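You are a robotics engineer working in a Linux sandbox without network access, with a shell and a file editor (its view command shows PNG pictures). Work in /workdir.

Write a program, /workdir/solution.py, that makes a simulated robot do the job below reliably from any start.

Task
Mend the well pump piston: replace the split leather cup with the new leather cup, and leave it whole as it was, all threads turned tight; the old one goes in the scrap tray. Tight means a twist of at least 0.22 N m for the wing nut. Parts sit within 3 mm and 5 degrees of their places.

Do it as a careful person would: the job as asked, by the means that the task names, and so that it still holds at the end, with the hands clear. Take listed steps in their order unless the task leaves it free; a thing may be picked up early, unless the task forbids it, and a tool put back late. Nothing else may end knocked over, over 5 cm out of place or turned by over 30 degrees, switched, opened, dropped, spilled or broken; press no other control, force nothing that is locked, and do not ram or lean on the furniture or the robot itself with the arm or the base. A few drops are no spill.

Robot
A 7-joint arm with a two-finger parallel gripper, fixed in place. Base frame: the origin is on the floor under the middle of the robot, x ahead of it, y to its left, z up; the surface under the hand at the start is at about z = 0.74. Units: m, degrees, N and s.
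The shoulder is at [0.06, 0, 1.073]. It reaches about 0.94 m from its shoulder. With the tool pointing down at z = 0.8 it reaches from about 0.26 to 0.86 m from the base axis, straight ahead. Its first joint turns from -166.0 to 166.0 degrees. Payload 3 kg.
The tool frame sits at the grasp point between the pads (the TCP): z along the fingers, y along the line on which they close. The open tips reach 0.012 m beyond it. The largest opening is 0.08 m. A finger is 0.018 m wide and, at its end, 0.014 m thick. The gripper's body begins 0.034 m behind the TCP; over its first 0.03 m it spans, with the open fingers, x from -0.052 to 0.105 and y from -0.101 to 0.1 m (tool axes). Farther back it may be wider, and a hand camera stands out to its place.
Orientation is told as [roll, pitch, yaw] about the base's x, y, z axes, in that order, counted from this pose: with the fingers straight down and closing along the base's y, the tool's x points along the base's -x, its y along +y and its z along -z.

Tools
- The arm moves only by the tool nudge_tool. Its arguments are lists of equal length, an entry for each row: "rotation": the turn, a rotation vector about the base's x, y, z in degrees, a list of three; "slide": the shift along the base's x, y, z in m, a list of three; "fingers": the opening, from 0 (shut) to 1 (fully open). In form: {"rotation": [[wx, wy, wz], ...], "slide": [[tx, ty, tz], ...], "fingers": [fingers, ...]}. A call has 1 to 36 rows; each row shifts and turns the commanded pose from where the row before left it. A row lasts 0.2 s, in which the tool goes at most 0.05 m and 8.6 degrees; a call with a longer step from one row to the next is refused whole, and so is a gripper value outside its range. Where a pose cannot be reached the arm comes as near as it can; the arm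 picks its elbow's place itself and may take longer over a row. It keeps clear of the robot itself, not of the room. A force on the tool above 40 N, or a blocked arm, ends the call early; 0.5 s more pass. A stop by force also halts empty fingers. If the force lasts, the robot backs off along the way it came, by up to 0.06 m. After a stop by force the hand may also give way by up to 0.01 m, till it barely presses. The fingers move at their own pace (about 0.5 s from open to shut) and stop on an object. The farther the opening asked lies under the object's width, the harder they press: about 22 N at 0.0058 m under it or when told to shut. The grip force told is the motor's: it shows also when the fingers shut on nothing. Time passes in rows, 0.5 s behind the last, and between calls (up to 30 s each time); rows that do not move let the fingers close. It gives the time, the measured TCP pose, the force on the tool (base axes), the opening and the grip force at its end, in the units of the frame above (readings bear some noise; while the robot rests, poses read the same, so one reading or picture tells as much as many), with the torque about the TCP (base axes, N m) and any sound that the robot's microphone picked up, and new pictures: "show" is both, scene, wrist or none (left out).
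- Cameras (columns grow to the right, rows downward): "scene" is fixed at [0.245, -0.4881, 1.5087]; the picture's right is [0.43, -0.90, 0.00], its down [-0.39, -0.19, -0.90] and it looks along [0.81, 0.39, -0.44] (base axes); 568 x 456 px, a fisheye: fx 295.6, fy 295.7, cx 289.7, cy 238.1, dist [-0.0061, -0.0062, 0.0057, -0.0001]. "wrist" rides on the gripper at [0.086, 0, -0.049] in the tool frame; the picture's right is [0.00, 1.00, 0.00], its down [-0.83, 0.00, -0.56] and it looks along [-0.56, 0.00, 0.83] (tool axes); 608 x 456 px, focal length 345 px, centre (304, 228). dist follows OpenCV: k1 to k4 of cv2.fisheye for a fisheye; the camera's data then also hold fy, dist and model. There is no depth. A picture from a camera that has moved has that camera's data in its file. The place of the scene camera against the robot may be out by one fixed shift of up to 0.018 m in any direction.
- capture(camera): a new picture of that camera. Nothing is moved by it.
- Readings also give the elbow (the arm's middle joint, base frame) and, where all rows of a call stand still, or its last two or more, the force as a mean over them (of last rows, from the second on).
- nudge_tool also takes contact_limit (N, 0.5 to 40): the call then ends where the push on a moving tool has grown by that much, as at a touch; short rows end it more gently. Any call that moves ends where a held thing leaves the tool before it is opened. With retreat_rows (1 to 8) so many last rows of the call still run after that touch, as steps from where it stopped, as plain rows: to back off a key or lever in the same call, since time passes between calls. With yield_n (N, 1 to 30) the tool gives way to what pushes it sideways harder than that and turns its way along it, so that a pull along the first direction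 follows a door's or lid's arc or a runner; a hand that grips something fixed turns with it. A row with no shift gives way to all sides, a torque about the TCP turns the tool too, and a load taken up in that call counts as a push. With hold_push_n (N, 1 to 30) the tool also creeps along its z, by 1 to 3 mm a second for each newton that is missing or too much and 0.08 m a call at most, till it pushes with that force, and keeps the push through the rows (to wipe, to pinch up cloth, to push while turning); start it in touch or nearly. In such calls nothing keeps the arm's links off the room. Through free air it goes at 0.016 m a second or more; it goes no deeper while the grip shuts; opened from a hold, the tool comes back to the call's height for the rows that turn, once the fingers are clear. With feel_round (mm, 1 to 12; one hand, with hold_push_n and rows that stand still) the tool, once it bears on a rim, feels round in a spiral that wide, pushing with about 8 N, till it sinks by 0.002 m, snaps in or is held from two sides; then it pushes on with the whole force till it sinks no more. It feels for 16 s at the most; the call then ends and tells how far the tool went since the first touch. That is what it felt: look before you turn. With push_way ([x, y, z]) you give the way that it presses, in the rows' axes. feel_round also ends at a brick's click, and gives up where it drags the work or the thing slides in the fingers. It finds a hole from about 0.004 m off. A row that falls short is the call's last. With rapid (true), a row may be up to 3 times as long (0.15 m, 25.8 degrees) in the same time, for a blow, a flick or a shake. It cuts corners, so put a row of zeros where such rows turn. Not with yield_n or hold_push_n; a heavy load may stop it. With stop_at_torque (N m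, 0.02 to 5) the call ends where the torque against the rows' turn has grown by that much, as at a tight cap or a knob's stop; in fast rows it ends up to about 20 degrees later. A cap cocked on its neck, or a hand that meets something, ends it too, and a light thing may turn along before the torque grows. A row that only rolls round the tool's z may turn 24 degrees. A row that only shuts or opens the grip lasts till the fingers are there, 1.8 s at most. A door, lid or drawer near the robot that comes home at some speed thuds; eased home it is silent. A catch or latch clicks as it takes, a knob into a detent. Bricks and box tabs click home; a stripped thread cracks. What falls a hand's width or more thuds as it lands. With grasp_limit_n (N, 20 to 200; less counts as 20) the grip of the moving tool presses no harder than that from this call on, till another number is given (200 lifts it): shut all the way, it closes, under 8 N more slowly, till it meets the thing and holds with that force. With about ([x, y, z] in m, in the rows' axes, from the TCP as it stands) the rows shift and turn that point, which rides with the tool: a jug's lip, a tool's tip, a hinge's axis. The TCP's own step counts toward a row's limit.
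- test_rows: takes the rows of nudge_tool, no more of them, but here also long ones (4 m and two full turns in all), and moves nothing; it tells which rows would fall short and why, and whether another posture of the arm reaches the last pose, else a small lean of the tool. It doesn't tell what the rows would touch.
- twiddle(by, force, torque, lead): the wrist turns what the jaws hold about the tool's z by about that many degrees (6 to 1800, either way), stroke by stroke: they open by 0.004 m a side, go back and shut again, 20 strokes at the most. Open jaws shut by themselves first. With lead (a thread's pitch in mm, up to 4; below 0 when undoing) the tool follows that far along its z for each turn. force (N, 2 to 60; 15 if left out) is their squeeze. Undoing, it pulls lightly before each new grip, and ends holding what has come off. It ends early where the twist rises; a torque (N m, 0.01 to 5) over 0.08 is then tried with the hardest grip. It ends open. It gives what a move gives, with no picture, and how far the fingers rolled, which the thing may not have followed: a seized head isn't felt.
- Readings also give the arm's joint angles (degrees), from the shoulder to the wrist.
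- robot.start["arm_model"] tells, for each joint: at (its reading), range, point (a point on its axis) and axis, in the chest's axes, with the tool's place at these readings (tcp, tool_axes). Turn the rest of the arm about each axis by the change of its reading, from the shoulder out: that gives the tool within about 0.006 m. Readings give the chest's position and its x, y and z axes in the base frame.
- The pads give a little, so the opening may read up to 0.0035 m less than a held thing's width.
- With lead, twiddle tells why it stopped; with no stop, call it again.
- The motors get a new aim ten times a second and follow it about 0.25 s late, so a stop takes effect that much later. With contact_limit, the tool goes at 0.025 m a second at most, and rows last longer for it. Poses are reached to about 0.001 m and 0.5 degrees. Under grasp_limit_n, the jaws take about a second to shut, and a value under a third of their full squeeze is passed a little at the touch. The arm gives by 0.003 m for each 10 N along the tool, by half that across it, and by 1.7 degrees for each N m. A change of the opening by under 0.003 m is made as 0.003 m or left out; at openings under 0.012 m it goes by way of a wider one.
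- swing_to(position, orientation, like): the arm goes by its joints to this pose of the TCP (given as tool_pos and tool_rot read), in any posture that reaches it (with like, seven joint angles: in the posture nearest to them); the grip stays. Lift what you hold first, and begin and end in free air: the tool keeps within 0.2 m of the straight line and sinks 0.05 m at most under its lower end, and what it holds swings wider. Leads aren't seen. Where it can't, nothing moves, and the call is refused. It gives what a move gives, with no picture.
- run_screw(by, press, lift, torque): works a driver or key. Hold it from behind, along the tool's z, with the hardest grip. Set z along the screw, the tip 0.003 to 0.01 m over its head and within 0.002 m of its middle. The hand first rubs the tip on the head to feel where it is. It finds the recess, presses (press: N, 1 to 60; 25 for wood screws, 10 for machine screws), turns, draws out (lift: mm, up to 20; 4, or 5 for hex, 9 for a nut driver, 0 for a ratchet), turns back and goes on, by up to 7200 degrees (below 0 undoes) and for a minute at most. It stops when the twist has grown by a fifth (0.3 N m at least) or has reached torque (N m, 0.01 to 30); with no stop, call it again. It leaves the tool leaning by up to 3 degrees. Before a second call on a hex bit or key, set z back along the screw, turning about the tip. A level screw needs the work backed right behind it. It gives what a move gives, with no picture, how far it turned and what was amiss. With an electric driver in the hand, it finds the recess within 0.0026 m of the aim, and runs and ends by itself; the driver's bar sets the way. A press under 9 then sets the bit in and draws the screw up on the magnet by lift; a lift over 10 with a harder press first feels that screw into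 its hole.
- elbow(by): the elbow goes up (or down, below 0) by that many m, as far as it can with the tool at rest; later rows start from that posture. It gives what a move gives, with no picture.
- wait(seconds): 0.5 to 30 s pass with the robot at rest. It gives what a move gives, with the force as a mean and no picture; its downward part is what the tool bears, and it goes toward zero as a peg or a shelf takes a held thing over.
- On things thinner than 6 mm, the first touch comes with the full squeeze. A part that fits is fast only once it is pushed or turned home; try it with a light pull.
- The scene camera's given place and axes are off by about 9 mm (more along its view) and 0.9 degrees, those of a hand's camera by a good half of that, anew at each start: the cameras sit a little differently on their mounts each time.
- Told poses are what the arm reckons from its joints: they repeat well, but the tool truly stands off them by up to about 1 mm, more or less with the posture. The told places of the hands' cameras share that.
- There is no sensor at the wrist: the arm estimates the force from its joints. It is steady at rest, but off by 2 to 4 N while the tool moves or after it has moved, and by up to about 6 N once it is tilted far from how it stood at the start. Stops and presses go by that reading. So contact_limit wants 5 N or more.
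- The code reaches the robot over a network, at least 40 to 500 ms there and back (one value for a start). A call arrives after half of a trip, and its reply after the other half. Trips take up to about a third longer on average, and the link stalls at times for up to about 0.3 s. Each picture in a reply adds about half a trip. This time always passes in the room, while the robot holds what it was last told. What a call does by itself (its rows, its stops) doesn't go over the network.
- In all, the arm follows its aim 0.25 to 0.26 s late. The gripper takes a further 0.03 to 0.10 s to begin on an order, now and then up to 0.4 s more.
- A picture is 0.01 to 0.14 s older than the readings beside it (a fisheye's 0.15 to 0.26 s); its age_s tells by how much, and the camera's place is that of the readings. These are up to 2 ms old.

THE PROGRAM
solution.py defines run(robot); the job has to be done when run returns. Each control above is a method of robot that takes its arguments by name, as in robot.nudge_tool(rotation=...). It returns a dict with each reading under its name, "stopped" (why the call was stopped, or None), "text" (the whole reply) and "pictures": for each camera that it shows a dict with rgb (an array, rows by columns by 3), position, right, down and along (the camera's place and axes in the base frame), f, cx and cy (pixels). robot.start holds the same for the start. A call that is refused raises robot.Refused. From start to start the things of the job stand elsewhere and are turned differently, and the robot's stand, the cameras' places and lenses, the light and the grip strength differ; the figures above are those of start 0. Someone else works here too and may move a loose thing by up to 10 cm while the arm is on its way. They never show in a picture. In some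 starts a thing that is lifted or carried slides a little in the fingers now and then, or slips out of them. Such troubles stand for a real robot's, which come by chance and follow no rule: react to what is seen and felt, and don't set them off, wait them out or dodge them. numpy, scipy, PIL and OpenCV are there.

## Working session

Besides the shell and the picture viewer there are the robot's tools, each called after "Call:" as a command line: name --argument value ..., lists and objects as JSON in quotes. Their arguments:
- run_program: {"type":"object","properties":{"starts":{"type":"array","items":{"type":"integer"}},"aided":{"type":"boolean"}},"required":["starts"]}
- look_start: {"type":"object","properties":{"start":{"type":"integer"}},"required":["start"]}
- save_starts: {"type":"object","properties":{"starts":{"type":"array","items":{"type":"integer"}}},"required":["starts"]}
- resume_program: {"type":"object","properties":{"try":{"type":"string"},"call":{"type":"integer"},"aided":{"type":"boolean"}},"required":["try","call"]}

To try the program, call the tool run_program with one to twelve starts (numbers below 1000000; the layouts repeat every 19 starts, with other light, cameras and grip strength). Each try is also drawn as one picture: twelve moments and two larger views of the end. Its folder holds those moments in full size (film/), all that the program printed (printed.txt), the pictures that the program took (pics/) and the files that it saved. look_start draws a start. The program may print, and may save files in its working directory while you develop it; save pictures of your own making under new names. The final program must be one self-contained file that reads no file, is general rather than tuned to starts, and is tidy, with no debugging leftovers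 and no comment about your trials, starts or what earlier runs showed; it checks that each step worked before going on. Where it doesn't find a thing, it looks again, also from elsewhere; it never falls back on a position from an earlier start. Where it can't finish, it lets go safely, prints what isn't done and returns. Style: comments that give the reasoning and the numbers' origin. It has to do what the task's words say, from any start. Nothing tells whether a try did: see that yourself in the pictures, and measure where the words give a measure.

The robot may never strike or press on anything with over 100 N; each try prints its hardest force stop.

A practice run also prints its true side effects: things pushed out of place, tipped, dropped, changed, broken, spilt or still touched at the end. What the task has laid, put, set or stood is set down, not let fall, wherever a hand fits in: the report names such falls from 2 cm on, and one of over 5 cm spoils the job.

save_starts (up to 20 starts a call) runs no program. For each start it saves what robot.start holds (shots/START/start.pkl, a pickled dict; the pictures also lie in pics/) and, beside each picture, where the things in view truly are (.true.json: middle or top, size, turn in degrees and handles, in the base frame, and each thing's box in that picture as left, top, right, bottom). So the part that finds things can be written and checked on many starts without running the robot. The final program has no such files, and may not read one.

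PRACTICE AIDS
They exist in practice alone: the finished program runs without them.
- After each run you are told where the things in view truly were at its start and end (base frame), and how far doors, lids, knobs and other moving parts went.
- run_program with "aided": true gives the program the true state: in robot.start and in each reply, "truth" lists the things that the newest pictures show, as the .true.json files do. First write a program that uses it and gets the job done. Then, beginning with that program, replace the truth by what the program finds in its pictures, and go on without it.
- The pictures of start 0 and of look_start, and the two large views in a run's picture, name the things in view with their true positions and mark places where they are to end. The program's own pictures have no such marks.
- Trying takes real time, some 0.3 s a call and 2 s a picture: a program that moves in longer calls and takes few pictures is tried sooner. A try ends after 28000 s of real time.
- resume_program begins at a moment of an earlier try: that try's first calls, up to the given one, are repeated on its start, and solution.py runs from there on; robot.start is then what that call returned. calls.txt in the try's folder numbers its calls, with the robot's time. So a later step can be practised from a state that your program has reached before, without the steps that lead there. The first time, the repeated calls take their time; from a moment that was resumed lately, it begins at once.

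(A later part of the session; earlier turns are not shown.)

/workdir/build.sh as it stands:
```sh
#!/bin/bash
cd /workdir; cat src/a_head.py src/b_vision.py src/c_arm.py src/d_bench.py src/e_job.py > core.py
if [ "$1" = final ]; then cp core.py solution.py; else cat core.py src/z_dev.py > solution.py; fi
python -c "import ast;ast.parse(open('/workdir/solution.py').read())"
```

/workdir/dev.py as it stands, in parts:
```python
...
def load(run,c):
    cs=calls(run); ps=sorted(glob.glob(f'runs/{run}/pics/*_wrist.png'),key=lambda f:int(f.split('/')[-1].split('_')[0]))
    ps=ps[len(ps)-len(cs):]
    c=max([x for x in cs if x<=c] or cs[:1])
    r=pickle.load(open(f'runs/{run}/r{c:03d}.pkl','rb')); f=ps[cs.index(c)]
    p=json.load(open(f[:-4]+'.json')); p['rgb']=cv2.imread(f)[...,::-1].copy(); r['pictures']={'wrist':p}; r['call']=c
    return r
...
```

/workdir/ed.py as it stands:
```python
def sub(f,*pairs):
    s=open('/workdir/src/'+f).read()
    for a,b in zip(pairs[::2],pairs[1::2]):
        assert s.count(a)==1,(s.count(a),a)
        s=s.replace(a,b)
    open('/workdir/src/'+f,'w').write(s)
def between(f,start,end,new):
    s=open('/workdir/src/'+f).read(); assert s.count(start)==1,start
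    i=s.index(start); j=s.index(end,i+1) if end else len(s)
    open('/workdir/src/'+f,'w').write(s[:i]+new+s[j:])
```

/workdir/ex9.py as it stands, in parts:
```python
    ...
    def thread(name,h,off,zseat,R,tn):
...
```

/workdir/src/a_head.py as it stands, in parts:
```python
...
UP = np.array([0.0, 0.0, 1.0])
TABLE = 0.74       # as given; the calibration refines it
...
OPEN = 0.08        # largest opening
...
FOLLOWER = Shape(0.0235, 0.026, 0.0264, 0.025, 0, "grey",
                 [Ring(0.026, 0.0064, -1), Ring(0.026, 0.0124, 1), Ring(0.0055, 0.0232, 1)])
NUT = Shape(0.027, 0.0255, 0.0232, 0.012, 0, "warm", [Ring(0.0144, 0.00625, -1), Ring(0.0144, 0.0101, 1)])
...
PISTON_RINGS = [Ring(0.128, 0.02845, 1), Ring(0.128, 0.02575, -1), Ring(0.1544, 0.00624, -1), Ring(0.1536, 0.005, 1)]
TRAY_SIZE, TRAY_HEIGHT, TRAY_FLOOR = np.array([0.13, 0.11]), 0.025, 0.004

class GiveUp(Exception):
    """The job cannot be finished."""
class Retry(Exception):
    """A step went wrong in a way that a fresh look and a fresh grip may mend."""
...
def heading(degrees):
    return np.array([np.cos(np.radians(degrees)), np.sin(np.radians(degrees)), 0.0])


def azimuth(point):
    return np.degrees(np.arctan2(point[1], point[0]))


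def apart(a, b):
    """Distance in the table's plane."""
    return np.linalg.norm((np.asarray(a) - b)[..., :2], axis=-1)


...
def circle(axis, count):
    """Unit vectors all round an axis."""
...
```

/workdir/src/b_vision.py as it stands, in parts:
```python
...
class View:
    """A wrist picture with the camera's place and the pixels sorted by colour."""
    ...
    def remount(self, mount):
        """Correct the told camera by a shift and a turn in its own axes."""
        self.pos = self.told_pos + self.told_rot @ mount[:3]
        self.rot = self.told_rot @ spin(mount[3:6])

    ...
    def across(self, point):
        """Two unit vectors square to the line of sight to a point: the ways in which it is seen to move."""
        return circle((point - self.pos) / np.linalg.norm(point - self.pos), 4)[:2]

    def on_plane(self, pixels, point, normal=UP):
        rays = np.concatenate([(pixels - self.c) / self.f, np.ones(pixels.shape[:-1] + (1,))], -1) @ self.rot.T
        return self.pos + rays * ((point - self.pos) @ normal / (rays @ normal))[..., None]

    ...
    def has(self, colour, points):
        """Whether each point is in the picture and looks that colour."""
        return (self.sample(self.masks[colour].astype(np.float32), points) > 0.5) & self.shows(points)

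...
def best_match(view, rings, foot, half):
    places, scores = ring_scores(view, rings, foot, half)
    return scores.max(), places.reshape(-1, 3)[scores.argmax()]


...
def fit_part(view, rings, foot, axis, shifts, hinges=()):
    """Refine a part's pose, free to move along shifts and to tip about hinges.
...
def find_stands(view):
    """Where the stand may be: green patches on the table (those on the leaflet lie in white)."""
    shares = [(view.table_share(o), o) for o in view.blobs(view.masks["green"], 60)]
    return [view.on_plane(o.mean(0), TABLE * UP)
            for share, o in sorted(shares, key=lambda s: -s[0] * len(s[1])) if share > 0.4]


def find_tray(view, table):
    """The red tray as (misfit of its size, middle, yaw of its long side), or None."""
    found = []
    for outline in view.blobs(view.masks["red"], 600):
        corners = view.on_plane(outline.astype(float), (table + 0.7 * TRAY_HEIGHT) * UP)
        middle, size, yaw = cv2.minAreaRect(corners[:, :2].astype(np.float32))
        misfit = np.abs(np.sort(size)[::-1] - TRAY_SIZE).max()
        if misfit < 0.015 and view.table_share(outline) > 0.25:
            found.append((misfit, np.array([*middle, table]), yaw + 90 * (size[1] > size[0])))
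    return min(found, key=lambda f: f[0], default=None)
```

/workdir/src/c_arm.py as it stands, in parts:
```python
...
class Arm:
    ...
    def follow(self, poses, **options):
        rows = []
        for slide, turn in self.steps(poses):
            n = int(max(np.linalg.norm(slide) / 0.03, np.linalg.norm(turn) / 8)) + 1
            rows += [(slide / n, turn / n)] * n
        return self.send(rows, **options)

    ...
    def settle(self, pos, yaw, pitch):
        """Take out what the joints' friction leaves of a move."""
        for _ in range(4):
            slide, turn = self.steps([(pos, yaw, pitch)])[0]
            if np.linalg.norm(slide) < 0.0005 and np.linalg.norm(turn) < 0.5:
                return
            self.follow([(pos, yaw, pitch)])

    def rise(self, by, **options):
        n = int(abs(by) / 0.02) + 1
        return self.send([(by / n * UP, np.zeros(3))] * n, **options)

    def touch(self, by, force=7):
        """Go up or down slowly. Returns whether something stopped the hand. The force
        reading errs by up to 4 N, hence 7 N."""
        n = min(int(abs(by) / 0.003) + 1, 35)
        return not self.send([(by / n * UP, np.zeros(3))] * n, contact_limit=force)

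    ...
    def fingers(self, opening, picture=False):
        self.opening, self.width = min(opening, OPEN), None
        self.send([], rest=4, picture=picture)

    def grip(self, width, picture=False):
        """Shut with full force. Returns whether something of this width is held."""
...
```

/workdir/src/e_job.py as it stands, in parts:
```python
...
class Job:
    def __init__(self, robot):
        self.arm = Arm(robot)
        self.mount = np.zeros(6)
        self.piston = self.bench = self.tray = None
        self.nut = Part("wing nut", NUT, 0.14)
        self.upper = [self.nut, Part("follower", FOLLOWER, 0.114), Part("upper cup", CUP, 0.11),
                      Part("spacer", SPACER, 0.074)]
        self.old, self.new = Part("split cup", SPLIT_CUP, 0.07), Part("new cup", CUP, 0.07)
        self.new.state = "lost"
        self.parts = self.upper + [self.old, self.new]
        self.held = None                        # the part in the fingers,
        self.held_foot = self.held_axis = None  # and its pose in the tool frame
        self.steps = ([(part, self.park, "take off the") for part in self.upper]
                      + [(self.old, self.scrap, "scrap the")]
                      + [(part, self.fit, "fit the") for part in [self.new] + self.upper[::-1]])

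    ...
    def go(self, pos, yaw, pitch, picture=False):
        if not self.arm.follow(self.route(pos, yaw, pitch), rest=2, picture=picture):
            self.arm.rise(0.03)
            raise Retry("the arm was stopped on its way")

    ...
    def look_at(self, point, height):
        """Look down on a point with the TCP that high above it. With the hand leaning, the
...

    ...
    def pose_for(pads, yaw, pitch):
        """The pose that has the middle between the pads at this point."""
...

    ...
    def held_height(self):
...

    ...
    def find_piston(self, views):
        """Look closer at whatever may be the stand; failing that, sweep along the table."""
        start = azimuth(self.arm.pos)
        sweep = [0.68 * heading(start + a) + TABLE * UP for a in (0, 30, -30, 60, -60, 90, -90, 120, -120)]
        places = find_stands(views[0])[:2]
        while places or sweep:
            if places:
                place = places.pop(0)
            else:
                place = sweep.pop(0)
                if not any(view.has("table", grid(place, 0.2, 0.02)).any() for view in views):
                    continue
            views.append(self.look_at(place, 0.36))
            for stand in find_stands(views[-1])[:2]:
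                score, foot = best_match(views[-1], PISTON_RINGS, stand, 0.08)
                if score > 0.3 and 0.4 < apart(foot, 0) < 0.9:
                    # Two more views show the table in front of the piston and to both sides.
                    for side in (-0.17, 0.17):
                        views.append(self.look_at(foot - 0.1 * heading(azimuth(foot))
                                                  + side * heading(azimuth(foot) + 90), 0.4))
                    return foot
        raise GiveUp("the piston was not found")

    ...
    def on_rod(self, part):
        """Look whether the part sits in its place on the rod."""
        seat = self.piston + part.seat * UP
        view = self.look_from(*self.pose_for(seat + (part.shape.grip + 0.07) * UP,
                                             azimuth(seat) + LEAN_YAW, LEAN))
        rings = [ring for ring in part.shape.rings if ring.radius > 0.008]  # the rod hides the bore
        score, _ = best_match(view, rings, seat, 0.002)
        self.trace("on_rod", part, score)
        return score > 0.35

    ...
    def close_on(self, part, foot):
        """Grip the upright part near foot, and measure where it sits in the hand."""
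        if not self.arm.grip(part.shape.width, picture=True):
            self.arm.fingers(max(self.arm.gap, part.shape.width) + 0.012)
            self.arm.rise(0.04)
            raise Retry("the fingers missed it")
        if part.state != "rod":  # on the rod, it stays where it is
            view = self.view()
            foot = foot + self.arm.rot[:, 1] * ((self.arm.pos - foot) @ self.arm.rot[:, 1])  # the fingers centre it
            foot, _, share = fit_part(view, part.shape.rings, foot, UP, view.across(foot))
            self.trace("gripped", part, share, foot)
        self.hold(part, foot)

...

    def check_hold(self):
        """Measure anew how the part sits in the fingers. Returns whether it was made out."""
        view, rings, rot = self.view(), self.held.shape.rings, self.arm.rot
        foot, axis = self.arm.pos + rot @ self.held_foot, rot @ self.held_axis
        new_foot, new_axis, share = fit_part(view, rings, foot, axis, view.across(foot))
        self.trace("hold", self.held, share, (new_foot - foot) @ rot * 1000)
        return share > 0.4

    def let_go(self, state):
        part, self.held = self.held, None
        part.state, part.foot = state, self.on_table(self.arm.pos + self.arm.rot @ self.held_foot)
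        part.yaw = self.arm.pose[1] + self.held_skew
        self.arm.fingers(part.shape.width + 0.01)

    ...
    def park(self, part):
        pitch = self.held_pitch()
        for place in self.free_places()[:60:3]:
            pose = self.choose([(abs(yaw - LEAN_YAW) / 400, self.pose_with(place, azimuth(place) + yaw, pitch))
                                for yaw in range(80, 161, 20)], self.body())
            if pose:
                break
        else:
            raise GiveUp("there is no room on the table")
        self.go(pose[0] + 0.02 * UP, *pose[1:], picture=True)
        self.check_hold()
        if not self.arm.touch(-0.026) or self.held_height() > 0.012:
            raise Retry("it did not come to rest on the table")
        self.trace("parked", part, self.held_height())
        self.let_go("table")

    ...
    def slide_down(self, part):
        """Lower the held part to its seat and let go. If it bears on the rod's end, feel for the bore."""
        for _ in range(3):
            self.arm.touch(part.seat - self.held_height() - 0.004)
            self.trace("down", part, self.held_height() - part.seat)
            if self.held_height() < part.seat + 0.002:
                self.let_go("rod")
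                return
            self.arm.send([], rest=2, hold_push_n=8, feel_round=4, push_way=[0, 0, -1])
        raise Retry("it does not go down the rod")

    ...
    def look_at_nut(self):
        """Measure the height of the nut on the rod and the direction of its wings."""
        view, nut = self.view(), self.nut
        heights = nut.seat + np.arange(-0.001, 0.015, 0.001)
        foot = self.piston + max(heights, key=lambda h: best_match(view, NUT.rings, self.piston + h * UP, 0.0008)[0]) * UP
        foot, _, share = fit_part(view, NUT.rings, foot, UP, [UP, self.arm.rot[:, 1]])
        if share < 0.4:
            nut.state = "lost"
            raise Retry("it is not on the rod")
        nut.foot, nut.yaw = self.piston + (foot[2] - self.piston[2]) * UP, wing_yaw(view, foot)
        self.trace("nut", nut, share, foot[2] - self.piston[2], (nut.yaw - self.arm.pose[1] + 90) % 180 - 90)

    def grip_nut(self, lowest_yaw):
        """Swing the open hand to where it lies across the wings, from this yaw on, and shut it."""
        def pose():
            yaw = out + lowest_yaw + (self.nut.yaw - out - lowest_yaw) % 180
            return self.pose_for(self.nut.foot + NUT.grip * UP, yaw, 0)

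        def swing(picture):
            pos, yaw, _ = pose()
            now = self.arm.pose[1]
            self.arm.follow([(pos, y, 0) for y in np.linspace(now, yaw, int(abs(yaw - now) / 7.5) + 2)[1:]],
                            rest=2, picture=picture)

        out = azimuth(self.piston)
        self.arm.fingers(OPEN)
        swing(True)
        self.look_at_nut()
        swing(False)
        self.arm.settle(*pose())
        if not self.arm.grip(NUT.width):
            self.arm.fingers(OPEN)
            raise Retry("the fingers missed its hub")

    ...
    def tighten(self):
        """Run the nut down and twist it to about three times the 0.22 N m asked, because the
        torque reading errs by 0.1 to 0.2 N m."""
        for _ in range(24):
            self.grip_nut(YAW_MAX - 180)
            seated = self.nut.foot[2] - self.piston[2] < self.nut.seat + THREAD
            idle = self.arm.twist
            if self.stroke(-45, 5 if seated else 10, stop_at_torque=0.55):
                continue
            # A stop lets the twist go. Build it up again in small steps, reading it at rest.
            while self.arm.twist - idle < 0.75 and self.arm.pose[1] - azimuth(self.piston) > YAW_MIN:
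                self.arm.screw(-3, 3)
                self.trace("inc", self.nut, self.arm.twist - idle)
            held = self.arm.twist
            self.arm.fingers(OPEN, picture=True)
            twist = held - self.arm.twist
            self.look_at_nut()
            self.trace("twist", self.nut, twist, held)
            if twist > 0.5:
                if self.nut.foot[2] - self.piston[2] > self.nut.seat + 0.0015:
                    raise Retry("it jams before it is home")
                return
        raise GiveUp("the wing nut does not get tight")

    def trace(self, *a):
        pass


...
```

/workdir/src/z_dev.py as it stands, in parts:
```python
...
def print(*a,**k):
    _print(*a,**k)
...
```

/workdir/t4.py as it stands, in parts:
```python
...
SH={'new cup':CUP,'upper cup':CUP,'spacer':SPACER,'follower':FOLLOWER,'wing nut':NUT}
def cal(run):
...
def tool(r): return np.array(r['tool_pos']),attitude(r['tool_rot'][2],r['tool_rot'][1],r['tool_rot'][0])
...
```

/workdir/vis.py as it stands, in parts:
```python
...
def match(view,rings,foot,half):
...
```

```bash
cd /workdir && cat > t7.py <<'EOF'
from t4 import *
from multiprocessing import Pool
def job(s):
    run=f'016_start{s}'; M,P,e=cal(run); g=None; out=[]
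    for l in open(f'runs/{run}/log.txt'):
        m=re.match(r'c(\d+) t\d+ (gripped|hold|on_rod) (\D+) [\d.]+ ?(\[.*?\])? +TRUE (\[.*?\]) tilt (\d+)',l)
        if not m: continue
        r=load(run,int(m[1])); v=View(r,M); p,R=tool(r); sh=SH.get(m[3]); tr=(np.array(eval(m[5]))-p)@R
        if m[2]=='on_rod':
            out.append(('grey '+m[3],'%d: %.2f'%(s,v.has('grey',P+(0.114+0.0055)*UP+0.018*circle(UP,36)).mean())))
        elif m[2]=='gripped':
            foot=np.array(eval(m[4])); foot,_,_=fit_part(v,sh.rings,foot,UP,v.across(foot)); f,_,sr=fit_part(v,sh.rings,foot,UP,np.eye(3)); g=(m[3],(f-p)@R,UP@R,sr,tr,(f-foot)@R)
        elif g and g[0]==m[3]:
            f0=p+R@g[1]; ray=(f0+sh.rings[0].height*UP-v.pos); ray/=np.linalg.norm(ray); ac=np.cross(R[:,1],ray)
            f,_,sr=fit_part(v,sh.rings,f0,R@g[2],np.eye(3)); d=(f-f0)*1000
            out.append((m[3].split()[-1],'%d: ray %.1f ac %.1f y %.1f sh %.2f>%.2f T%s t%s'%(s,d@ray,d@ac,d@R[:,1],g[3],sr,((tr-g[4])*1000).round().astype(int).tolist(),m[6]))); g=None
    return out
if __name__=='__main__':
  out={}
  for o in Pool(4).map(job,[0,1,2,3,4,7,8,9,10,13]):
    for k,v in o: out.setdefault(k,[]).append(v)
  for k,v in out.items():
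    n=20 if 'grey' in k else 2
    print(k); print('\n'.join(' | '.join(v[i:i+n]) for i in range(0,len(v),n)))
EOF
nproc; python t7.py
```

```text
2
cup
0: ray 0.1 ac 0.0 y 0.0 sh 0.82>0.72 T[0, 1, -1] t0 | 0: ray -1.0 ac 0.6 y 0.0 sh 0.85>0.49 T[3, 0, 0] t4
1: ray -0.2 ac -0.1 y 0.1 sh 0.68>0.75 T[-2, 0, 0] t1 | 1: ray 0.3 ac 0.1 y -0.0 sh 0.85>0.71 T[-1, 0, 0] t0
1: ray -0.0 ac -0.0 y -0.0 sh 0.81>0.80 T[-1, -1, 0] t0 | 2: ray 0.4 ac -0.1 y -0.3 sh 0.84>0.71 T[1, -1, 0] t0
2: ray 0.3 ac 0.0 y 0.1 sh 0.88>0.73 T[-1, 0, -1] t1 | 3: ray 0.1 ac 0.0 y 0.1 sh 0.89>0.78 T[0, 0, 0] t0
3: ray 0.1 ac 0.1 y -0.0 sh 0.89>0.77 T[-1, 0, 0] t1 | 4: ray 0.3 ac 0.1 y -0.0 sh 0.90>0.73 T[0, 1, 0] t1
4: ray 0.2 ac 0.1 y 0.0 sh 0.84>0.76 T[0, 0, -1] t0 | 7: ray -0.1 ac -0.1 y -0.0 sh 0.92>0.80 T[0, 1, 0] t0
7: ray 0.0 ac -0.1 y -0.1 sh 0.89>0.80 T[0, 0, 0] t0 | 8: ray 0.1 ac -0.0 y -0.1 sh 0.92>0.76 T[1, 1, 0] t0
8: ray 0.1 ac -0.1 y -0.0 sh 0.94>0.83 T[0, -1, -1] t0 | 9: ray 0.2 ac 0.2 y -0.0 sh 0.91>0.70 T[0, 0, 0] t0
9: ray 0.0 ac 0.1 y 0.1 sh 0.86>0.80 T[0, 0, 0] t0 | 10: ray 0.3 ac 0.1 y -0.1 sh 0.93>0.72 T[0, -1, 0] t0
10: ray 0.2 ac 0.1 y 0.1 sh 0.89>0.76 T[0, 0, 0] t0 | 13: ray 0.1 ac -0.2 y 0.2 sh 0.62>0.78 T[0, 0, 0] t0
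13: ray 0.2 ac 0.1 y 0.0 sh 0.91>0.77 T[0, 1, 0] t0 | 13: ray 0.1 ac 0.0 y 0.0 sh 0.89>0.72 T[0, 0, 0] t1
grey new cup
0: 0.00 | 1: 0.00 | 2: 0.14 | 3: 0.00 | 4: 0.00 | 7: 0.11 | 8: 0.08 | 9: 0.06 | 10: 0.14 | 13: 0.00
spacer
0: ray 1.1 ac -0.8 y 0.2 sh 0.45>0.46 T[-2, 0, 0] t1 | 1: ray 0.2 ac 0.0 y 0.0 sh 0.46>0.44 T[0, 0, 0] t1
2: ray -0.9 ac 0.1 y -0.0 sh 0.45>0.50 T[0, 0, 0] t1 | 3: ray 4.3 ac 1.1 y 0.2 sh 0.48>0.57 T[-3, -1, 3] t5
3: ray -1.1 ac -0.2 y 0.0 sh 0.47>0.53 T[0, 0, -1] t1 | 4: ray -2.0 ac 0.2 y 0.3 sh 0.46>0.49 T[1, 0, 0] t1
7: ray -0.7 ac 0.0 y -0.1 sh 0.49>0.55 T[1, 0, 0] t0 | 8: ray -0.4 ac -0.0 y 0.1 sh 0.50>0.49 T[0, 0, 0] t0
9: ray -0.6 ac 0.0 y -0.2 sh 0.48>0.53 T[0, 0, 0] t1 | 10: ray -0.5 ac 0.1 y -0.2 sh 0.47>0.45 T[1, 0, 0] t0
13: ray -0.3 ac 0.1 y 0.1 sh 0.45>0.46 T[0, -1, 0] t1
grey spacer
0: 0.00 | 1: 0.00 | 2: 0.00 | 3: 0.00 | 3: 0.00 | 4: 0.00 | 7: 0.00 | 8: 0.00 | 9: 0.00 | 10: 0.00 | 13: 0.00
grey upper cup
0: 0.00 | 1: 0.00 | 2: 0.00 | 3: 0.00 | 4: 0.00 | 7: 0.00 | 8: 0.00 | 9: 0.00 | 10: 0.00 | 13: 0.00
follower
0: ray -0.2 ac 0.2 y 0.2 sh 0.79>0.71 T[-1, 0, 0] t0 | 1: ray -0.0 ac -0.0 y 0.1 sh 0.76>0.80 T[0, -1, 0] t1
2: ray -0.1 ac 0.1 y -0.1 sh 0.81>0.75 T[0, 0, 0] t0 | 3: ray -0.1 ac -0.1 y 0.0 sh 0.61>0.68 T[0, 0, 0] t0
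4: ray -0.1 ac -0.1 y -0.1 sh 0.79>0.76 T[0, 0, 0] t0 | 7: ray -0.1 ac 0.0 y 0.0 sh 0.78>0.75 T[0, 1, -1] t1
8: ray 0.1 ac 0.2 y -0.1 sh 0.78>0.79 T[0, 1, 0] t0 | 9: ray -0.3 ac 0.0 y -0.1 sh 0.76>0.73 T[0, 0, 0] t0
10: ray 0.0 ac 0.0 y -0.1 sh 0.79>0.76 T[0, 0, 0] t1 | 10: ray 0.0 ac -0.1 y -0.0 sh 0.75>0.74 T[-1, 1, 0] t0
13: ray -0.1 ac -0.1 y -0.0 sh 0.78>0.77 T[-1, -1, 0] t1
grey follower
0: 1.00 | 1: 1.00 | 2: 1.00 | 3: 1.00 | 4: 1.00 | 7: 1.00 | 7: 1.00 | 8: 1.00 | 9: 1.00 | 10: 1.00 | 13: 1.00
nut
0: ray -0.1 ac 0.1 y 0.1 sh 0.76>0.74 T[0, 1, 0] t0 | 1: ray -0.3 ac -0.0 y 0.1 sh 0.81>0.79 T[0, -1, 0] t0
2: ray -0.1 ac 0.2 y -0.0 sh 0.74>0.72 T[0, 1, 0] t0 | 3: ray 0.2 ac 0.1 y -0.0 sh 0.71>0.75 T[0, 0, 0] t0
4: ray 0.3 ac 0.1 y -0.1 sh 0.83>0.73 T[0, -1, 0] t0 | 8: ray 0.1 ac 0.0 y -0.1 sh 0.74>0.74 T[0, 1, 0] t0
9: ray -0.1 ac 0.1 y 0.0 sh 0.79>0.74 T[1, 0, 0] t1 | 10: ray -0.1 ac 0.0 y -0.0 sh 0.71>0.75 T[0, -1, 0] t0
10: ray -0.2 ac -0.1 y -0.1 sh 0.75>0.71 T[0, 1, 0] t0 | 13: ray 0.0 ac -0.1 y -0.0 sh 0.76>0.74 T[1, 0, 0] t0
```

```bash
cd /workdir && grep -H -E "STOP|SLIDE|>>" runs/016_start*/log.txt runs/015_*/log.txt | grep -v -E "sank|split cup.*-> (19|2|3)" | cut -c1-220 | sed 's/runs\///; s/\/log.txt//'
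```

```text
016_start0:c192 SLIDE upper cup [ 0.3 -0.4 -0.2] tilt 5 -> 2 z 0.865 gap 0.0549 ['show', 'hold_push_n', 'feel_round', 'push_way']
016_start0:c309 >> Done: the new cup is in, the wing nut is tight and the split cup is in the tray.
016_start1:c340 >> Done: the new cup is in, the wing nut is tight and the split cup is in the tray.
016_start10:c93 >> take off the wing nut: the fingers missed its hub; trying again
016_start10:c109 >> take off the wing nut: the fingers missed its hub; trying again
016_start10:c140 STOP stopped in row 14: the held thing left the tool; the commanded pose is now the measured one [0.5166, 0.2455, 0.7758]
016_start10:c140 SLIDE wing nut [-0.6 -0.9 21.1] tilt 0 -> 0 z 0.776 gap 0.0 ['show']
016_start10:c140 >> take off the wing nut: it slipped out of the fingers; trying again
016_start10:c143 >> take off the wing nut: it is not where it was; trying again
016_start10:c164 STOP stopped in row 4: the held thing left the tool; the commanded pose is now the measured one [0.4753, 0.5662, 0.7772]
016_start10:c164 SLIDE follower [-0.5  0.2  9.5] tilt 0 -> 0 z 0.777 gap 0.0 ['show', 'contact_limit']
016_start10:c164 >> take off the follower: it slipped out of the fingers; trying again
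016_start10:c186 SLIDE upper cup [-0.6 -0.2 -0.6] tilt 1 -> 4 z 0.777 gap 0.0547 ['show']
016_start10:c278 STOP stopped in row 7: the held thing left the tool; the commanded pose is now the measured one [0.5, 0.5328, 0.8493]
016_start10:c278 >> fit the follower: it slipped out of the fingers; trying again
016_start10:c399 >> Done: the new cup is in, the wing nut is tight and the split cup is in the tray.
016_start13:c328 >> Done: the new cup is in, the wing nut is tight and the split cup is in the tray.
016_start2:c172 SLIDE new cup [ 0.5 -1.  -0.6] tilt 23 -> 0 z 0.925 gap 0.055 ['show']
016_start2:c332 >> Done: the new cup is in, the wing nut is tight and the split cup is in the tray.
016_start3:c131 STOP stopped in row 23: the held thing left the tool; the commanded pose is now the measured one [0.4683, 0.4439, 0.9149]
016_start3:c131 >> take off the spacer: it slipped out of the fingers; trying again
016_start3:c155 SLIDE split cup [ 1.4  0.6 -0.6] tilt 20 -> 16 z 0.766 gap 0.0548 ['show', 'contact_limit']
016_start3:c159 >> fit the new cup: it is not where it was; trying again
016_start3:c194 SLIDE spacer [ 0.   0.1 -1. ] tilt 6 -> 1 z 0.853 gap 0.0456 ['show', 'hold_push_n', 'feel_round', 'push_way']
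016_start3:c198 >> fit the spacer: it does not go down the rod; trying again
016_start3:c200 SLIDE spacer [-2.9 -0.3  2.8] tilt 0 -> 1 z 0.794 gap 0.0454 ['show']
016_start3:c267 SLIDE wing nut [-2.3 -0.6 -0.2] tilt 0 -> 0 z 0.904 gap 0.0235 ['show', 'contact_limit']
016_start3:c350 >> Done: the new cup is in, the wing nut is tight and the split cup is in the tray.
016_start4:c172 >> fit the spacer: it is not where it was; trying again
016_start4:c321 >> Done: the new cup is in, the wing nut is tight and the split cup is in the tray.
016_start5:c7 >> Not finished: the piston was not found. Still to do: take off the wing nut, take off the follower, take off the upper cup, take off the spacer, scrap the split cup, fit the new cup, fit the 
016_start6:c36 >> take off the wing nut: the fingers missed its hub; trying again
016_start6:c47 >> take off the wing nut: it is not on the rod; trying again
016_start6:c74 >> take off the wing nut: it is not on the rod; trying again
016_start6:c88 >> take off the wing nut: the fingers missed its hub; trying again
016_start6:c98 >> take off the wing nut: it is not on the rod; trying again
016_start6:c105 >> take off the wing nut: it is not on the rod; trying again
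016_start6:c118 >> take off the wing nut: it is not on the rod; trying again
016_start6:c144 >> take off the wing nut: the fingers missed its hub; trying again
016_start6:c144 >> Not finished: the wing nut failed too often. Still to do: take off the wing nut, take off the follower, take off the upper cup, take off the spacer, scrap the split cup, fit the new cup, f
016_start7:c232 >> fit the follower: it is not in its place; trying again
016_start7:c241 >> Not finished: the follower was not found. Still to do: fit the follower, fit the wing nut
016_start8:c322 >> Done: the new cup is in, the wing nut is tight and the split cup is in the tray.
016_start9:c326 >> Done: the new cup is in, the wing nut is tight and the split cup is in the tray.
015_start0:c101 STOP stopped in row 12: the held thing left the tool; the commanded pose is now the measured one [0.4848, 0.258, 0.8008]
015_start0:c101 >> take off the wing nut: it slipped out of the fingers; trying again
015_start0:c103 >> Not finished: the hand cannot get at the wing nut. Still to do: take off the wing nut, take off the follower, take off the upper cup, take off the spacer, scrap the split cup, fit the new 
015_start11:c180 >> fit the spacer: it is not where it was; trying again
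015_start11:c424 >> Not finished: the wing nut does not get tight. Still to do: fit the wing nut
015_start13:c144 >> scrap the split cup: it did not come to rest in the tray; trying again
015_start13:c151 >> scrap the split cup: it is not where it was; trying again
015_start13:c159 >> scrap the split cup: it is not where it was; trying again
015_start13:c167 >> scrap the split cup: it is not where it was; trying again
015_start13:c176 >> Not finished: the split cup was not found. Still to do: scrap the split cup, fit the new cup, fit the spacer, fit the upper cup, fit the follower, fit the wing nut
```

```bash
cd /workdir && cat > e2.py <<'EOF'
from ed import *
sub('b_vision.py','''def find_tray(view, table):''','''def match_piston(view):
    """The best sighting of the upper cup's rim, as (score, the piston's foot). The rim's size in
    the picture depends on the camera's unknown error along its view, so several are tried."""
    height = PISTON_RINGS[0].height
    middle = view.on_plane(view.c, (TABLE + height) * UP) - height * UP
    sightings = []
    for depth in np.arange(-0.024, 0.025, 0.008):
        view.remount(np.array([0, 0, depth, 0, 0, 0]))
        sightings.append(best_match(view, PISTON_RINGS[:2], middle, 0.2))
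    return max(sightings, key=lambda s: s[0])


def find_tray(view, table):''')
between('e_job.py','''            for stand in find_stands(views[-1])[:2]:''','''        raise GiveUp("the piston was not found")''','''            score, foot = match_piston(views[-1])
            if score > 0.4:  # the rim scores about 0.7, anything else 0.2
                # Two more views show the table in front of the piston and to both sides.
                for side in (-0.17, 0.17):
                    views.append(self.look_at(foot - 0.1 * heading(azimuth(foot))
                                              + side * heading(azimuth(foot) + 90), 0.4))
                return foot
            if all(apart(place, seen) > 0.1 for seen in tried):
                tried.append(place)
                places += [p for p in find_stands(views[-1])[:1] if all(apart(p, seen) > 0.1 for seen in tried)]
''')
sub('e_job.py','''        places = find_stands(views[0])[:2]
''','''        places, tried = find_stands(views[0])[:2], []
''','''        self.held_foot = self.held_axis = None  # and its pose in the tool frame
''','''        self.held_foot = self.held_axis = None  # its pose in the tool frame,
        self.held_skew = 0.0                    # and its yaw against the hand's
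''','''# the part in the fingers,''','''# the part in the fingers,''',
'''        rings = [ring for ring in part.shape.rings if ring.radius > 0.008]  # the rod hides the bore
''','''        if part.shape is FOLLOWER:  # grey in a brown cup: its colour shows better than its edges
            return view.has("grey", seat + 0.0055 * UP + 0.018 * circle(UP, 36)).mean() > 0.6
        rings = [ring for ring in part.shape.rings if ring.radius > 0.008]  # the rod hides the bore
''')
between('e_job.py','''    def check_hold(self):''','''    def let_go(self''','''    def check_hold(self):
        """Look whether the part has slid in the fingers, and note where it sits now. A firm
        hold measures the same within 0.3 mm."""
        view, rings, rot = self.view(), self.held.shape.rings, self.arm.rot
        foot, axis = self.arm.pos + rot @ self.held_foot, rot @ self.held_axis
        seen, _, share = fit_part(view, rings, foot, axis, view.across(foot))
        self.trace("hold", self.held, share, self.held_share, (seen - foot) @ rot * 1000)
        if share > 0.35:
            self.held_foot = (seen - self.arm.pos) @ rot
        return np.linalg.norm(seen - foot) < 0.0006 and share > 0.75 * self.held_share

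''')
sub('e_job.py','''        if part.state != "rod":  # on the rod, it stays where it is
            view = self.view()
            foot = foot + self.arm.rot[:, 1] * ((self.arm.pos - foot) @ self.arm.rot[:, 1])  # the fingers centre it
            foot, _, share = fit_part(view, part.shape.rings, foot, UP, view.across(foot))
            self.trace("gripped", part, share, foot)
''','''        if part.state != "rod":  # on the rod, it stays where it is
            view = self.view()
            foot = foot + self.arm.rot[:, 1] * ((self.arm.pos - foot) @ self.arm.rot[:, 1])  # the fingers centre it
            foot, _, self.held_share = fit_part(view, part.shape.rings, foot, UP, view.across(foot))
            self.trace("gripped", part, self.held_share, foot)
''','''        self.go(pose[0] + 0.02 * UP, *pose[1:], picture=True)
        self.check_hold()
''','''        self.go(pose[0] + 0.02 * UP, *pose[1:])
''','''        self.check_hold()
        self.arm.settle(''','''        # Other parts find their way onto the rod even when askew; the nut would cross its thread.
        if not self.check_hold() and part is self.nut:
            raise Retry("it slid in the fingers")
        self.arm.settle(''',
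'''        self.held_skew = 0.0                    # and its yaw against the hand's
''','''        self.held_skew = 0.0                    # its yaw against the hand's,
        self.held_share = 0.0                   # and how much of its edges showed when it was gripped
''',
'''            self.arm.touch(part.seat - self.held_height() - 0.004)
            self.trace("down", part, self.held_height() - part.seat)
            if self.held_height() < part.seat + 0.002:
''','''            self.arm.touch(part.seat - self.held_height() - 0.006)
            self.trace("down", part, self.held_height() - part.seat)
            if self.held_height() < part.seat + 0.012:  # a part that has slid sits lower in the fingers
''')
between('e_job.py','''        def pose():''','''        if not self.arm.grip(NUT.width):''','''        def swing(lift, picture):
            yaw = out + lowest_yaw + (self.nut.yaw - out - lowest_yaw) % 180
            pose = self.pose_for(self.nut.foot + (NUT.grip + lift) * UP, yaw, 0)
            n = int(abs(yaw - self.arm.pose[1]) / 7.5) + 2
            self.arm.follow(list(zip(np.linspace(self.arm.pos, pose[0], n), np.linspace(self.arm.pose[1], yaw, n),
                                     [0] * n))[1:], rest=2, picture=picture)
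            return pose

        out = azimuth(self.piston)
        self.arm.fingers(OPEN)
        swing(NUT_LOOK, True)
        self.look_at_nut()
        self.arm.settle(*swing(0, False))
''')
sub('a_head.py','''TRAY_SIZE, TRAY''','''NUT_LOOK = 0.025  # from this far over its grip, both wings of the nut are in the picture
TRAY_SIZE, TRAY''')
sub('e_job.py','''        if share < 0.4:
            nut.state''','''        if share < 0.3:
            nut.state''','''            self.arm.fingers(OPEN, picture=True)
            twist = held - self.arm.twist
''','''            self.arm.fingers(OPEN)
            twist = held - self.arm.twist
            self.arm.rise(NUT_LOOK, picture=True)
''')
EOF
python e2.py && ./build.sh && echo ok
```

```text
ok
```

Call:
run_program --starts '[5,6,7,11,12,14,15,16,17,18,3,10]' --aided true

```text
start 5: the program ran to its end; ended at 776 s after 334 calls; force stops 0; side effects: none; picture: runs/017_start5/film.png
truly, at the start (base frame, m): leather cup middle [0.303, 0.583, 0.749], turned -23.0 degrees; brass spacer middle [0.506, 0.477, 0.832], turned -45.0 degrees; leather cup middle [0.506, 0.477, 0.859], turned -45.0 degrees; piston follower middle [0.506, 0.477, 0.867], turned -45.0 degrees; wing nut middle [0.506, 0.477, 0.893], turned -45.0 degrees; split leather cup middle [0.506, 0.477, 0.819], turned -45.0 degrees; scrap tray top [0.677, 0.304, 0.744], turned -47.0 degrees
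truly, at the end (base frame, m): leather cup middle [0.506, 0.477, 0.819], turned -42.0 degrees; brass spacer middle [0.506, 0.478, 0.832], turned -45.0 degrees; leather cup middle [0.506, 0.477, 0.859], turned -45.0 degrees; piston follower middle [0.506, 0.477, 0.867], turned -45.0 degrees; wing nut middle [0.506, 0.477, 0.893], turned 13.0 degrees; split leather cup middle [0.68, 0.304, 0.753], turned -23.0 degrees; scrap tray top [0.677, 0.304, 0.744], turned -47.0 degrees; leaflet middle [0.62, 0.642, 0.873], turned -37.0 degrees; scrap tray middle [0.677, 0.304, 0.752], turned -47.0 degrees
Done: the new cup is in, the wing nut is tight and the split cup is in the tray.

start 6: the program ran to its end; ended at 887 s after 342 calls; force stops 0; side effects: none; picture: runs/017_start6/film.png
truly, at the start (base frame, m): leather cup middle [0.507, 0.52, 0.749], turned -117.0 degrees; brass spacer middle [0.647, 0.407, 0.832], turned -45.0 degrees; leather cup middle [0.647, 0.407, 0.859], turned -45.0 degrees; piston follower middle [0.647, 0.407, 0.867], turned -45.0 degrees; wing nut middle [0.647, 0.407, 0.893], turned -45.0 degrees; split leather cup middle [0.647, 0.407, 0.819], turned -45.0 degrees; scrap tray top [0.762, 0.21, 0.744], turned -23.0 degrees
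truly, at the end (base frame, m): leather cup middle [0.647, 0.407, 0.819], turned -125.0 degrees; brass spacer middle [0.647, 0.407, 0.832], turned -43.0 degrees; leather cup middle [0.647, 0.407, 0.859], turned -44.0 degrees; piston follower middle [0.647, 0.407, 0.867], turned -44.0 degrees; wing nut middle [0.647, 0.407, 0.893], turned 179.0 degrees; split leather cup middle [0.763, 0.209, 0.753], turned -102.0 degrees; scrap tray top [0.762, 0.21, 0.744], turned -23.0 degrees; leaflet middle [0.913, 0.517, 0.873], turned -53.0 degrees; scrap tray middle [0.762, 0.21, 0.752], turned -23.0 degrees
fit the new cup: it is not where it was; trying again
fit the wing nut: the hand met something on its way down; trying again
Done: the new cup is in, the wing nut is tight and the split cup is in the tray.

start 7: the program ran to its end; ended at 802 s after 346 calls; force stops 0; side effects: none; picture: runs/017_start7/film.png
truly, at the start (base frame, m): leather cup middle [0.483, 0.59, 0.749], turned 100.0 degrees; brass spacer middle [0.576, 0.548, 0.832], turned -45.0 degrees; leather cup middle [0.576, 0.548, 0.859], turned -45.0 degrees; piston follower middle [0.576, 0.548, 0.867], turned -45.0 degrees; wing nut middle [0.576, 0.548, 0.893], turned -45.0 degrees; split leather cup middle [0.576, 0.548, 0.819], turned -45.0 degrees; scrap tray top [0.766, 0.382, 0.744], turned -43.0 degrees
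truly, at the end (base frame, m): leather cup middle [0.577, 0.548, 0.819], turned 92.0 degrees; brass spacer middle [0.576, 0.548, 0.832], turned -45.0 degrees; leather cup middle [0.577, 0.548, 0.859], turned -45.0 degrees; piston follower middle [0.577, 0.548, 0.867], turned -45.0 degrees; wing nut middle [0.576, 0.548, 0.893], turned 12.0 degrees; leaflet middle [0.81, 0.689, 0.873], turned -32.0 degrees
Done: the new cup is in, the wing nut is tight and the split cup is in the tray.

start 11: the program ran to its end; ended at 781 s after 310 calls; force stops 0; side effects: none; picture: runs/017_start11/film.png
truly, at the start (base frame, m): leather cup middle [0.481, 0.233, 0.749], turned 153.0 degrees; brass spacer middle [0.576, 0.406, 0.832], turned -45.0 degrees; leather cup middle [0.576, 0.406, 0.859], turned -45.0 degrees; piston follower middle [0.576, 0.406, 0.867], turned -45.0 degrees; wing nut middle [0.576, 0.406, 0.893], turned -45.0 degrees; split leather cup middle [0.576, 0.406, 0.819], turned -45.0 degrees; scrap tray top [0.641, 0.173, 0.744], turned -41.0 degrees
truly, at the end (base frame, m): leather cup middle [0.577, 0.407, 0.819], turned 163.0 degrees; brass spacer middle [0.576, 0.407, 0.832], turned -41.0 degrees; leather cup middle [0.576, 0.407, 0.859], turned -45.0 degrees; piston follower middle [0.577, 0.406, 0.867], turned -41.0 degrees; wing nut middle [0.576, 0.406, 0.893], turned 5.0 degrees; split leather cup middle [0.647, 0.169, 0.753], turned -117.0 degrees; scrap tray top [0.641, 0.173, 0.744], turned -41.0 degrees; leaflet middle [0.677, 0.584, 0.873], turned -61.0 degrees; scrap tray middle [0.641, 0.173, 0.752], turned -41.0 degrees
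Done: the new cup is in, the wing nut is tight and the split cup is in the tray.

start 12: the program ran to its end; ended at 815 s after 351 calls; force stops 0; side effects: none; picture: runs/017_start12/film.png
truly, at the start (base frame, m): leather cup middle [0.544, 0.512, 0.749], turned 124.0 degrees; brass spacer middle [0.541, 0.371, 0.832], turned -45.0 degrees; leather cup middle [0.541, 0.371, 0.859], turned -45.0 degrees; piston follower middle [0.541, 0.371, 0.867], turned -45.0 degrees; wing nut middle [0.541, 0.371, 0.893], turned -45.0 degrees; split leather cup middle [0.541, 0.371, 0.819], turned -45.0 degrees; scrap tray top [0.687, 0.249, 0.744], turned -68.0 degrees
truly, at the end (base frame, m): leather cup middle [0.542, 0.371, 0.819], turned 95.0 degrees; brass spacer middle [0.54, 0.371, 0.832], turned -41.0 degrees; leather cup middle [0.541, 0.372, 0.859], turned 25.0 degrees; piston follower middle [0.541, 0.372, 0.867], turned -43.0 degrees; wing nut middle [0.541, 0.371, 0.893], turned 6.0 degrees; split leather cup middle [0.692, 0.252, 0.753], turned -30.0 degrees; scrap tray top [0.687, 0.249, 0.744], turned -68.0 degrees; leaflet middle [0.738, 0.558, 0.873], turned -42.0 degrees; scrap tray middle [0.687, 0.249, 0.752], turned -68.0 degrees
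Done: the new cup is in, the wing nut is tight and the split cup is in the tray.

start 14: the program ran to its end; ended at 901 s after 359 calls; force stops 0; side effects: none; picture: runs/017_start14/film.png
truly, at the start (base frame, m): leather cup middle [0.712, 0.043, 0.749], turned -130.0 degrees; brass spacer middle [0.645, 0.03, 0.832], turned -90.0 degrees; leather cup middle [0.645, 0.03, 0.859], turned -90.0 degrees; piston follower middle [0.645, 0.03, 0.867], turned -90.0 degrees; wing nut middle [0.645, 0.03, 0.893], turned -90.0 degrees; split leather cup middle [0.645, 0.03, 0.819], turned -90.0 degrees; scrap tray top [0.597, -0.159, 0.744], turned -110.0 degrees
truly, at the end (base frame, m): leather cup middle [0.646, 0.03, 0.819], turned 19.0 degrees; brass spacer middle [0.645, 0.03, 0.832], turned -90.0 degrees; leather cup middle [0.646, 0.03, 0.859], turned -99.0 degrees; piston follower middle [0.645, 0.03, 0.867], turned -90.0 degrees; wing nut middle [0.645, 0.03, 0.893], turned -25.0 degrees; split leather cup middle [0.596, -0.161, 0.753], turned -87.0 degrees; scrap tray top [0.597, -0.159, 0.744], turned -110.0 degrees; scrap tray middle [0.597, -0.159, 0.752], turned -110.0 degrees; leaflet middle [0.937, 0.042, 0.873], turned -78.0 degrees
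Done: the new cup is in, the wing nut is tight and the split cup is in the tray.

start 15: the program ran to its end; ended at 855 s after 330 calls; force stops 0; side effects: none; picture: runs/017_start15/film.png
truly, at the start (base frame, m): leather cup middle [0.45, 0.55, 0.749], turned -101.0 degrees; brass spacer middle [0.576, 0.477, 0.832], turned -45.0 degrees; leather cup middle [0.576, 0.477, 0.859], turned -45.0 degrees; piston follower middle [0.576, 0.477, 0.867], turned -45.0 degrees; wing nut middle [0.576, 0.477, 0.893], turned -45.0 degrees; split leather cup middle [0.576, 0.477, 0.819], turned -45.0 degrees; scrap tray top [0.721, 0.214, 0.744], turned -78.0 degrees
truly, at the end (base frame, m): leather cup middle [0.577, 0.477, 0.819], turned -112.0 degrees; brass spacer middle [0.577, 0.477, 0.832], turned -45.0 degrees; leather cup middle [0.577, 0.477, 0.859], turned -35.0 degrees; piston follower middle [0.577, 0.477, 0.867], turned -44.0 degrees; wing nut middle [0.576, 0.477, 0.893], turned 10.0 degrees; split leather cup middle [0.725, 0.214, 0.753], turned -48.0 degrees; scrap tray top [0.721, 0.214, 0.744], turned -78.0 degrees; leaflet middle [0.797, 0.617, 0.873], turned -60.0 degrees; scrap tray middle [0.721, 0.214, 0.752], turned -78.0 degrees
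Done: the new cup is in, the wing nut is tight and the split cup is in the tray.

start 16: the program ran to its end; ended at 781 s after 302 calls; force stops 0; side effects: none; picture: runs/017_start16/film.png
truly, at the start (base frame, m): leather cup middle [0.653, 0.028, 0.749], turned 22.0 degrees; brass spacer middle [0.795, -0.02, 0.832], turned -90.0 degrees; leather cup middle [0.795, -0.02, 0.859], turned -90.0 degrees; piston follower middle [0.795, -0.02, 0.867], turned -90.0 degrees; wing nut middle [0.795, -0.02, 0.893], turned -90.0 degrees; split leather cup middle [0.795, -0.02, 0.819], turned -90.0 degrees; scrap tray top [0.723, -0.169, 0.744], turned -51.0 degrees
truly, at the end (base frame, m): leather cup middle [0.795, -0.02, 0.819], turned 28.0 degrees; brass spacer middle [0.795, -0.019, 0.832], turned -90.0 degrees; leather cup middle [0.795, -0.02, 0.859], turned -89.0 degrees; piston follower middle [0.795, -0.02, 0.867], turned -90.0 degrees; wing nut middle [0.795, -0.02, 0.893], turned -30.0 degrees; split leather cup middle [0.722, -0.169, 0.753], turned -131.0 degrees; scrap tray top [0.723, -0.169, 0.744], turned -51.0 degrees; scrap tray middle [0.723, -0.169, 0.752], turned -51.0 degrees; leaflet middle [1.065, -0.098, 0.873], turned -100.0 degrees
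Done: the new cup is in, the wing nut is tight and the split cup is in the tray.

start 17: the program ran to its end; ended at 868 s after 349 calls; force stops 0; side effects: none; picture: runs/017_start17/film.png
truly, at the start (base frame, m): leather cup middle [0.283, 0.58, 0.749], turned 178.0 degrees; brass spacer middle [0.435, 0.477, 0.832], turned -45.0 degrees; leather cup middle [0.435, 0.477, 0.859], turned -45.0 degrees; piston follower middle [0.435, 0.477, 0.867], turned -45.0 degrees; wing nut middle [0.435, 0.477, 0.893], turned -45.0 degrees; split leather cup middle [0.435, 0.477, 0.819], turned -45.0 degrees; scrap tray top [0.68, 0.363, 0.744], turned -35.0 degrees
truly, at the end (base frame, m): leather cup middle [0.434, 0.478, 0.819], turned 162.0 degrees; brass spacer middle [0.434, 0.478, 0.832], turned -35.0 degrees; leather cup middle [0.435, 0.478, 0.859], turned -45.0 degrees; piston follower middle [0.435, 0.477, 0.867], turned -46.0 degrees; wing nut middle [0.435, 0.477, 0.893], turned -160.0 degrees; leaflet middle [0.576, 0.738, 0.873], turned -48.0 degrees
fit the wing nut: the hand met something on its way down; trying again
Done: the new cup is in, the wing nut is tight and the split cup is in the tray.

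start 18: the program ran to its end; ended at 779 s after 312 calls; force stops 0; side effects: none; picture: runs/017_start18/film.png
truly, at the start (base frame, m): leather cup middle [0.504, 0.308, 0.749], turned -97.0 degrees; brass spacer middle [0.506, 0.406, 0.832], turned -45.0 degrees; leather cup middle [0.506, 0.406, 0.859], turned -45.0 degrees; piston follower middle [0.506, 0.406, 0.867], turned -45.0 degrees; wing nut middle [0.506, 0.406, 0.893], turned -45.0 degrees; split leather cup middle [0.506, 0.406, 0.819], turned -45.0 degrees; scrap tray top [0.657, 0.231, 0.744], turned -65.0 degrees
truly, at the end (base frame, m): leather cup middle [0.505, 0.407, 0.819], turned -150.0 degrees; brass spacer middle [0.506, 0.407, 0.832], turned -44.0 degrees; leather cup middle [0.506, 0.407, 0.859], turned -46.0 degrees; piston follower middle [0.505, 0.406, 0.867], turned -45.0 degrees; wing nut middle [0.506, 0.406, 0.893], turned 13.0 degrees; split leather cup middle [0.654, 0.23, 0.753], turned 153.0 degrees; scrap tray top [0.657, 0.231, 0.744], turned -65.0 degrees; leaflet middle [0.638, 0.635, 0.873], turned -59.0 degrees; scrap tray middle [0.657, 0.231, 0.752], turned -65.0 degrees
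Done: the new cup is in, the wing nut is tight and the split cup is in the tray.

start 3: the program ran to its end; ended at 948 s after 362 calls; force stops 0; side effects: none; picture: runs/017_start3/film.png
truly, at the start (base frame, m): leather cup middle [0.476, 0.528, 0.749], turned -122.0 degrees; brass spacer middle [0.47, 0.442, 0.832], turned -45.0 degrees; leather cup middle [0.47, 0.442, 0.859], turned -45.0 degrees; piston follower middle [0.47, 0.442, 0.867], turned -45.0 degrees; wing nut middle [0.47, 0.442, 0.893], turned -45.0 degrees; split leather cup middle [0.47, 0.442, 0.819], turned -45.0 degrees; scrap tray top [0.592, 0.201, 0.744], turned -54.0 degrees; scrap tray middle [0.592, 0.201, 0.752], turned -54.0 degrees
truly, at the end (base frame, m): leather cup middle [0.47, 0.442, 0.819], turned -6.0 degrees; brass spacer middle [0.471, 0.442, 0.832], turned -152.0 degrees; leather cup middle [0.471, 0.442, 0.859], turned -45.0 degrees; piston follower middle [0.471, 0.442, 0.867], turned -25.0 degrees; wing nut middle [0.47, 0.442, 0.893], turned 12.0 degrees; split leather cup middle [0.597, 0.197, 0.753], turned -20.0 degrees; scrap tray top [0.592, 0.201, 0.744], turned -54.0 degrees; leaflet middle [0.64, 0.643, 0.873], turned -40.0 degrees; scrap tray middle [0.592, 0.201, 0.752], turned -54.0 degrees
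take off the follower: it slipped out of the fingers; trying again
take off the follower: it is not where it was; trying again
Done: the new cup is in, the wing nut is tight and the split cup is in the tray.

start 10: the program ran to its end; ended at 614 s after 247 calls; force stops 0; side effects: none; picture: runs/017_start10/film.png
truly, at the start (base frame, m): leather cup middle [0.472, 0.418, 0.749], turned 142.0 degrees; brass spacer middle [0.576, 0.407, 0.832], turned -45.0 degrees; leather cup middle [0.576, 0.407, 0.859], turned -45.0 degrees; piston follower middle [0.576, 0.407, 0.867], turned -45.0 degrees; wing nut middle [0.576, 0.407, 0.893], turned -45.0 degrees; split leather cup middle [0.576, 0.407, 0.819], turned -45.0 degrees; scrap tray top [0.794, 0.233, 0.744], turned -38.0 degrees
truly, at the end (base frame, m): leather cup middle [0.576, 0.407, 0.819], turned 126.0 degrees; brass spacer middle [0.577, 0.407, 0.832], turned -39.0 degrees; leather cup middle [0.576, 0.407, 0.859], turned -45.0 degrees; piston follower middle [0.576, 0.406, 0.867], turned -41.0 degrees; wing nut middle [0.578, 0.321, 0.753], turned -37.0 degrees; split leather cup middle [0.805, 0.229, 0.753], turned -4.0 degrees; scrap tray top [0.794, 0.233, 0.744], turned -38.0 degrees
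take off the spacer: it slipped out of the fingers; trying again
fit the wing nut: the fingers missed it; trying again
fit the wing nut: it is not where it was; trying again
Not finished: the hand cannot get at the wing nut. Still to do: fit the wing nut
```

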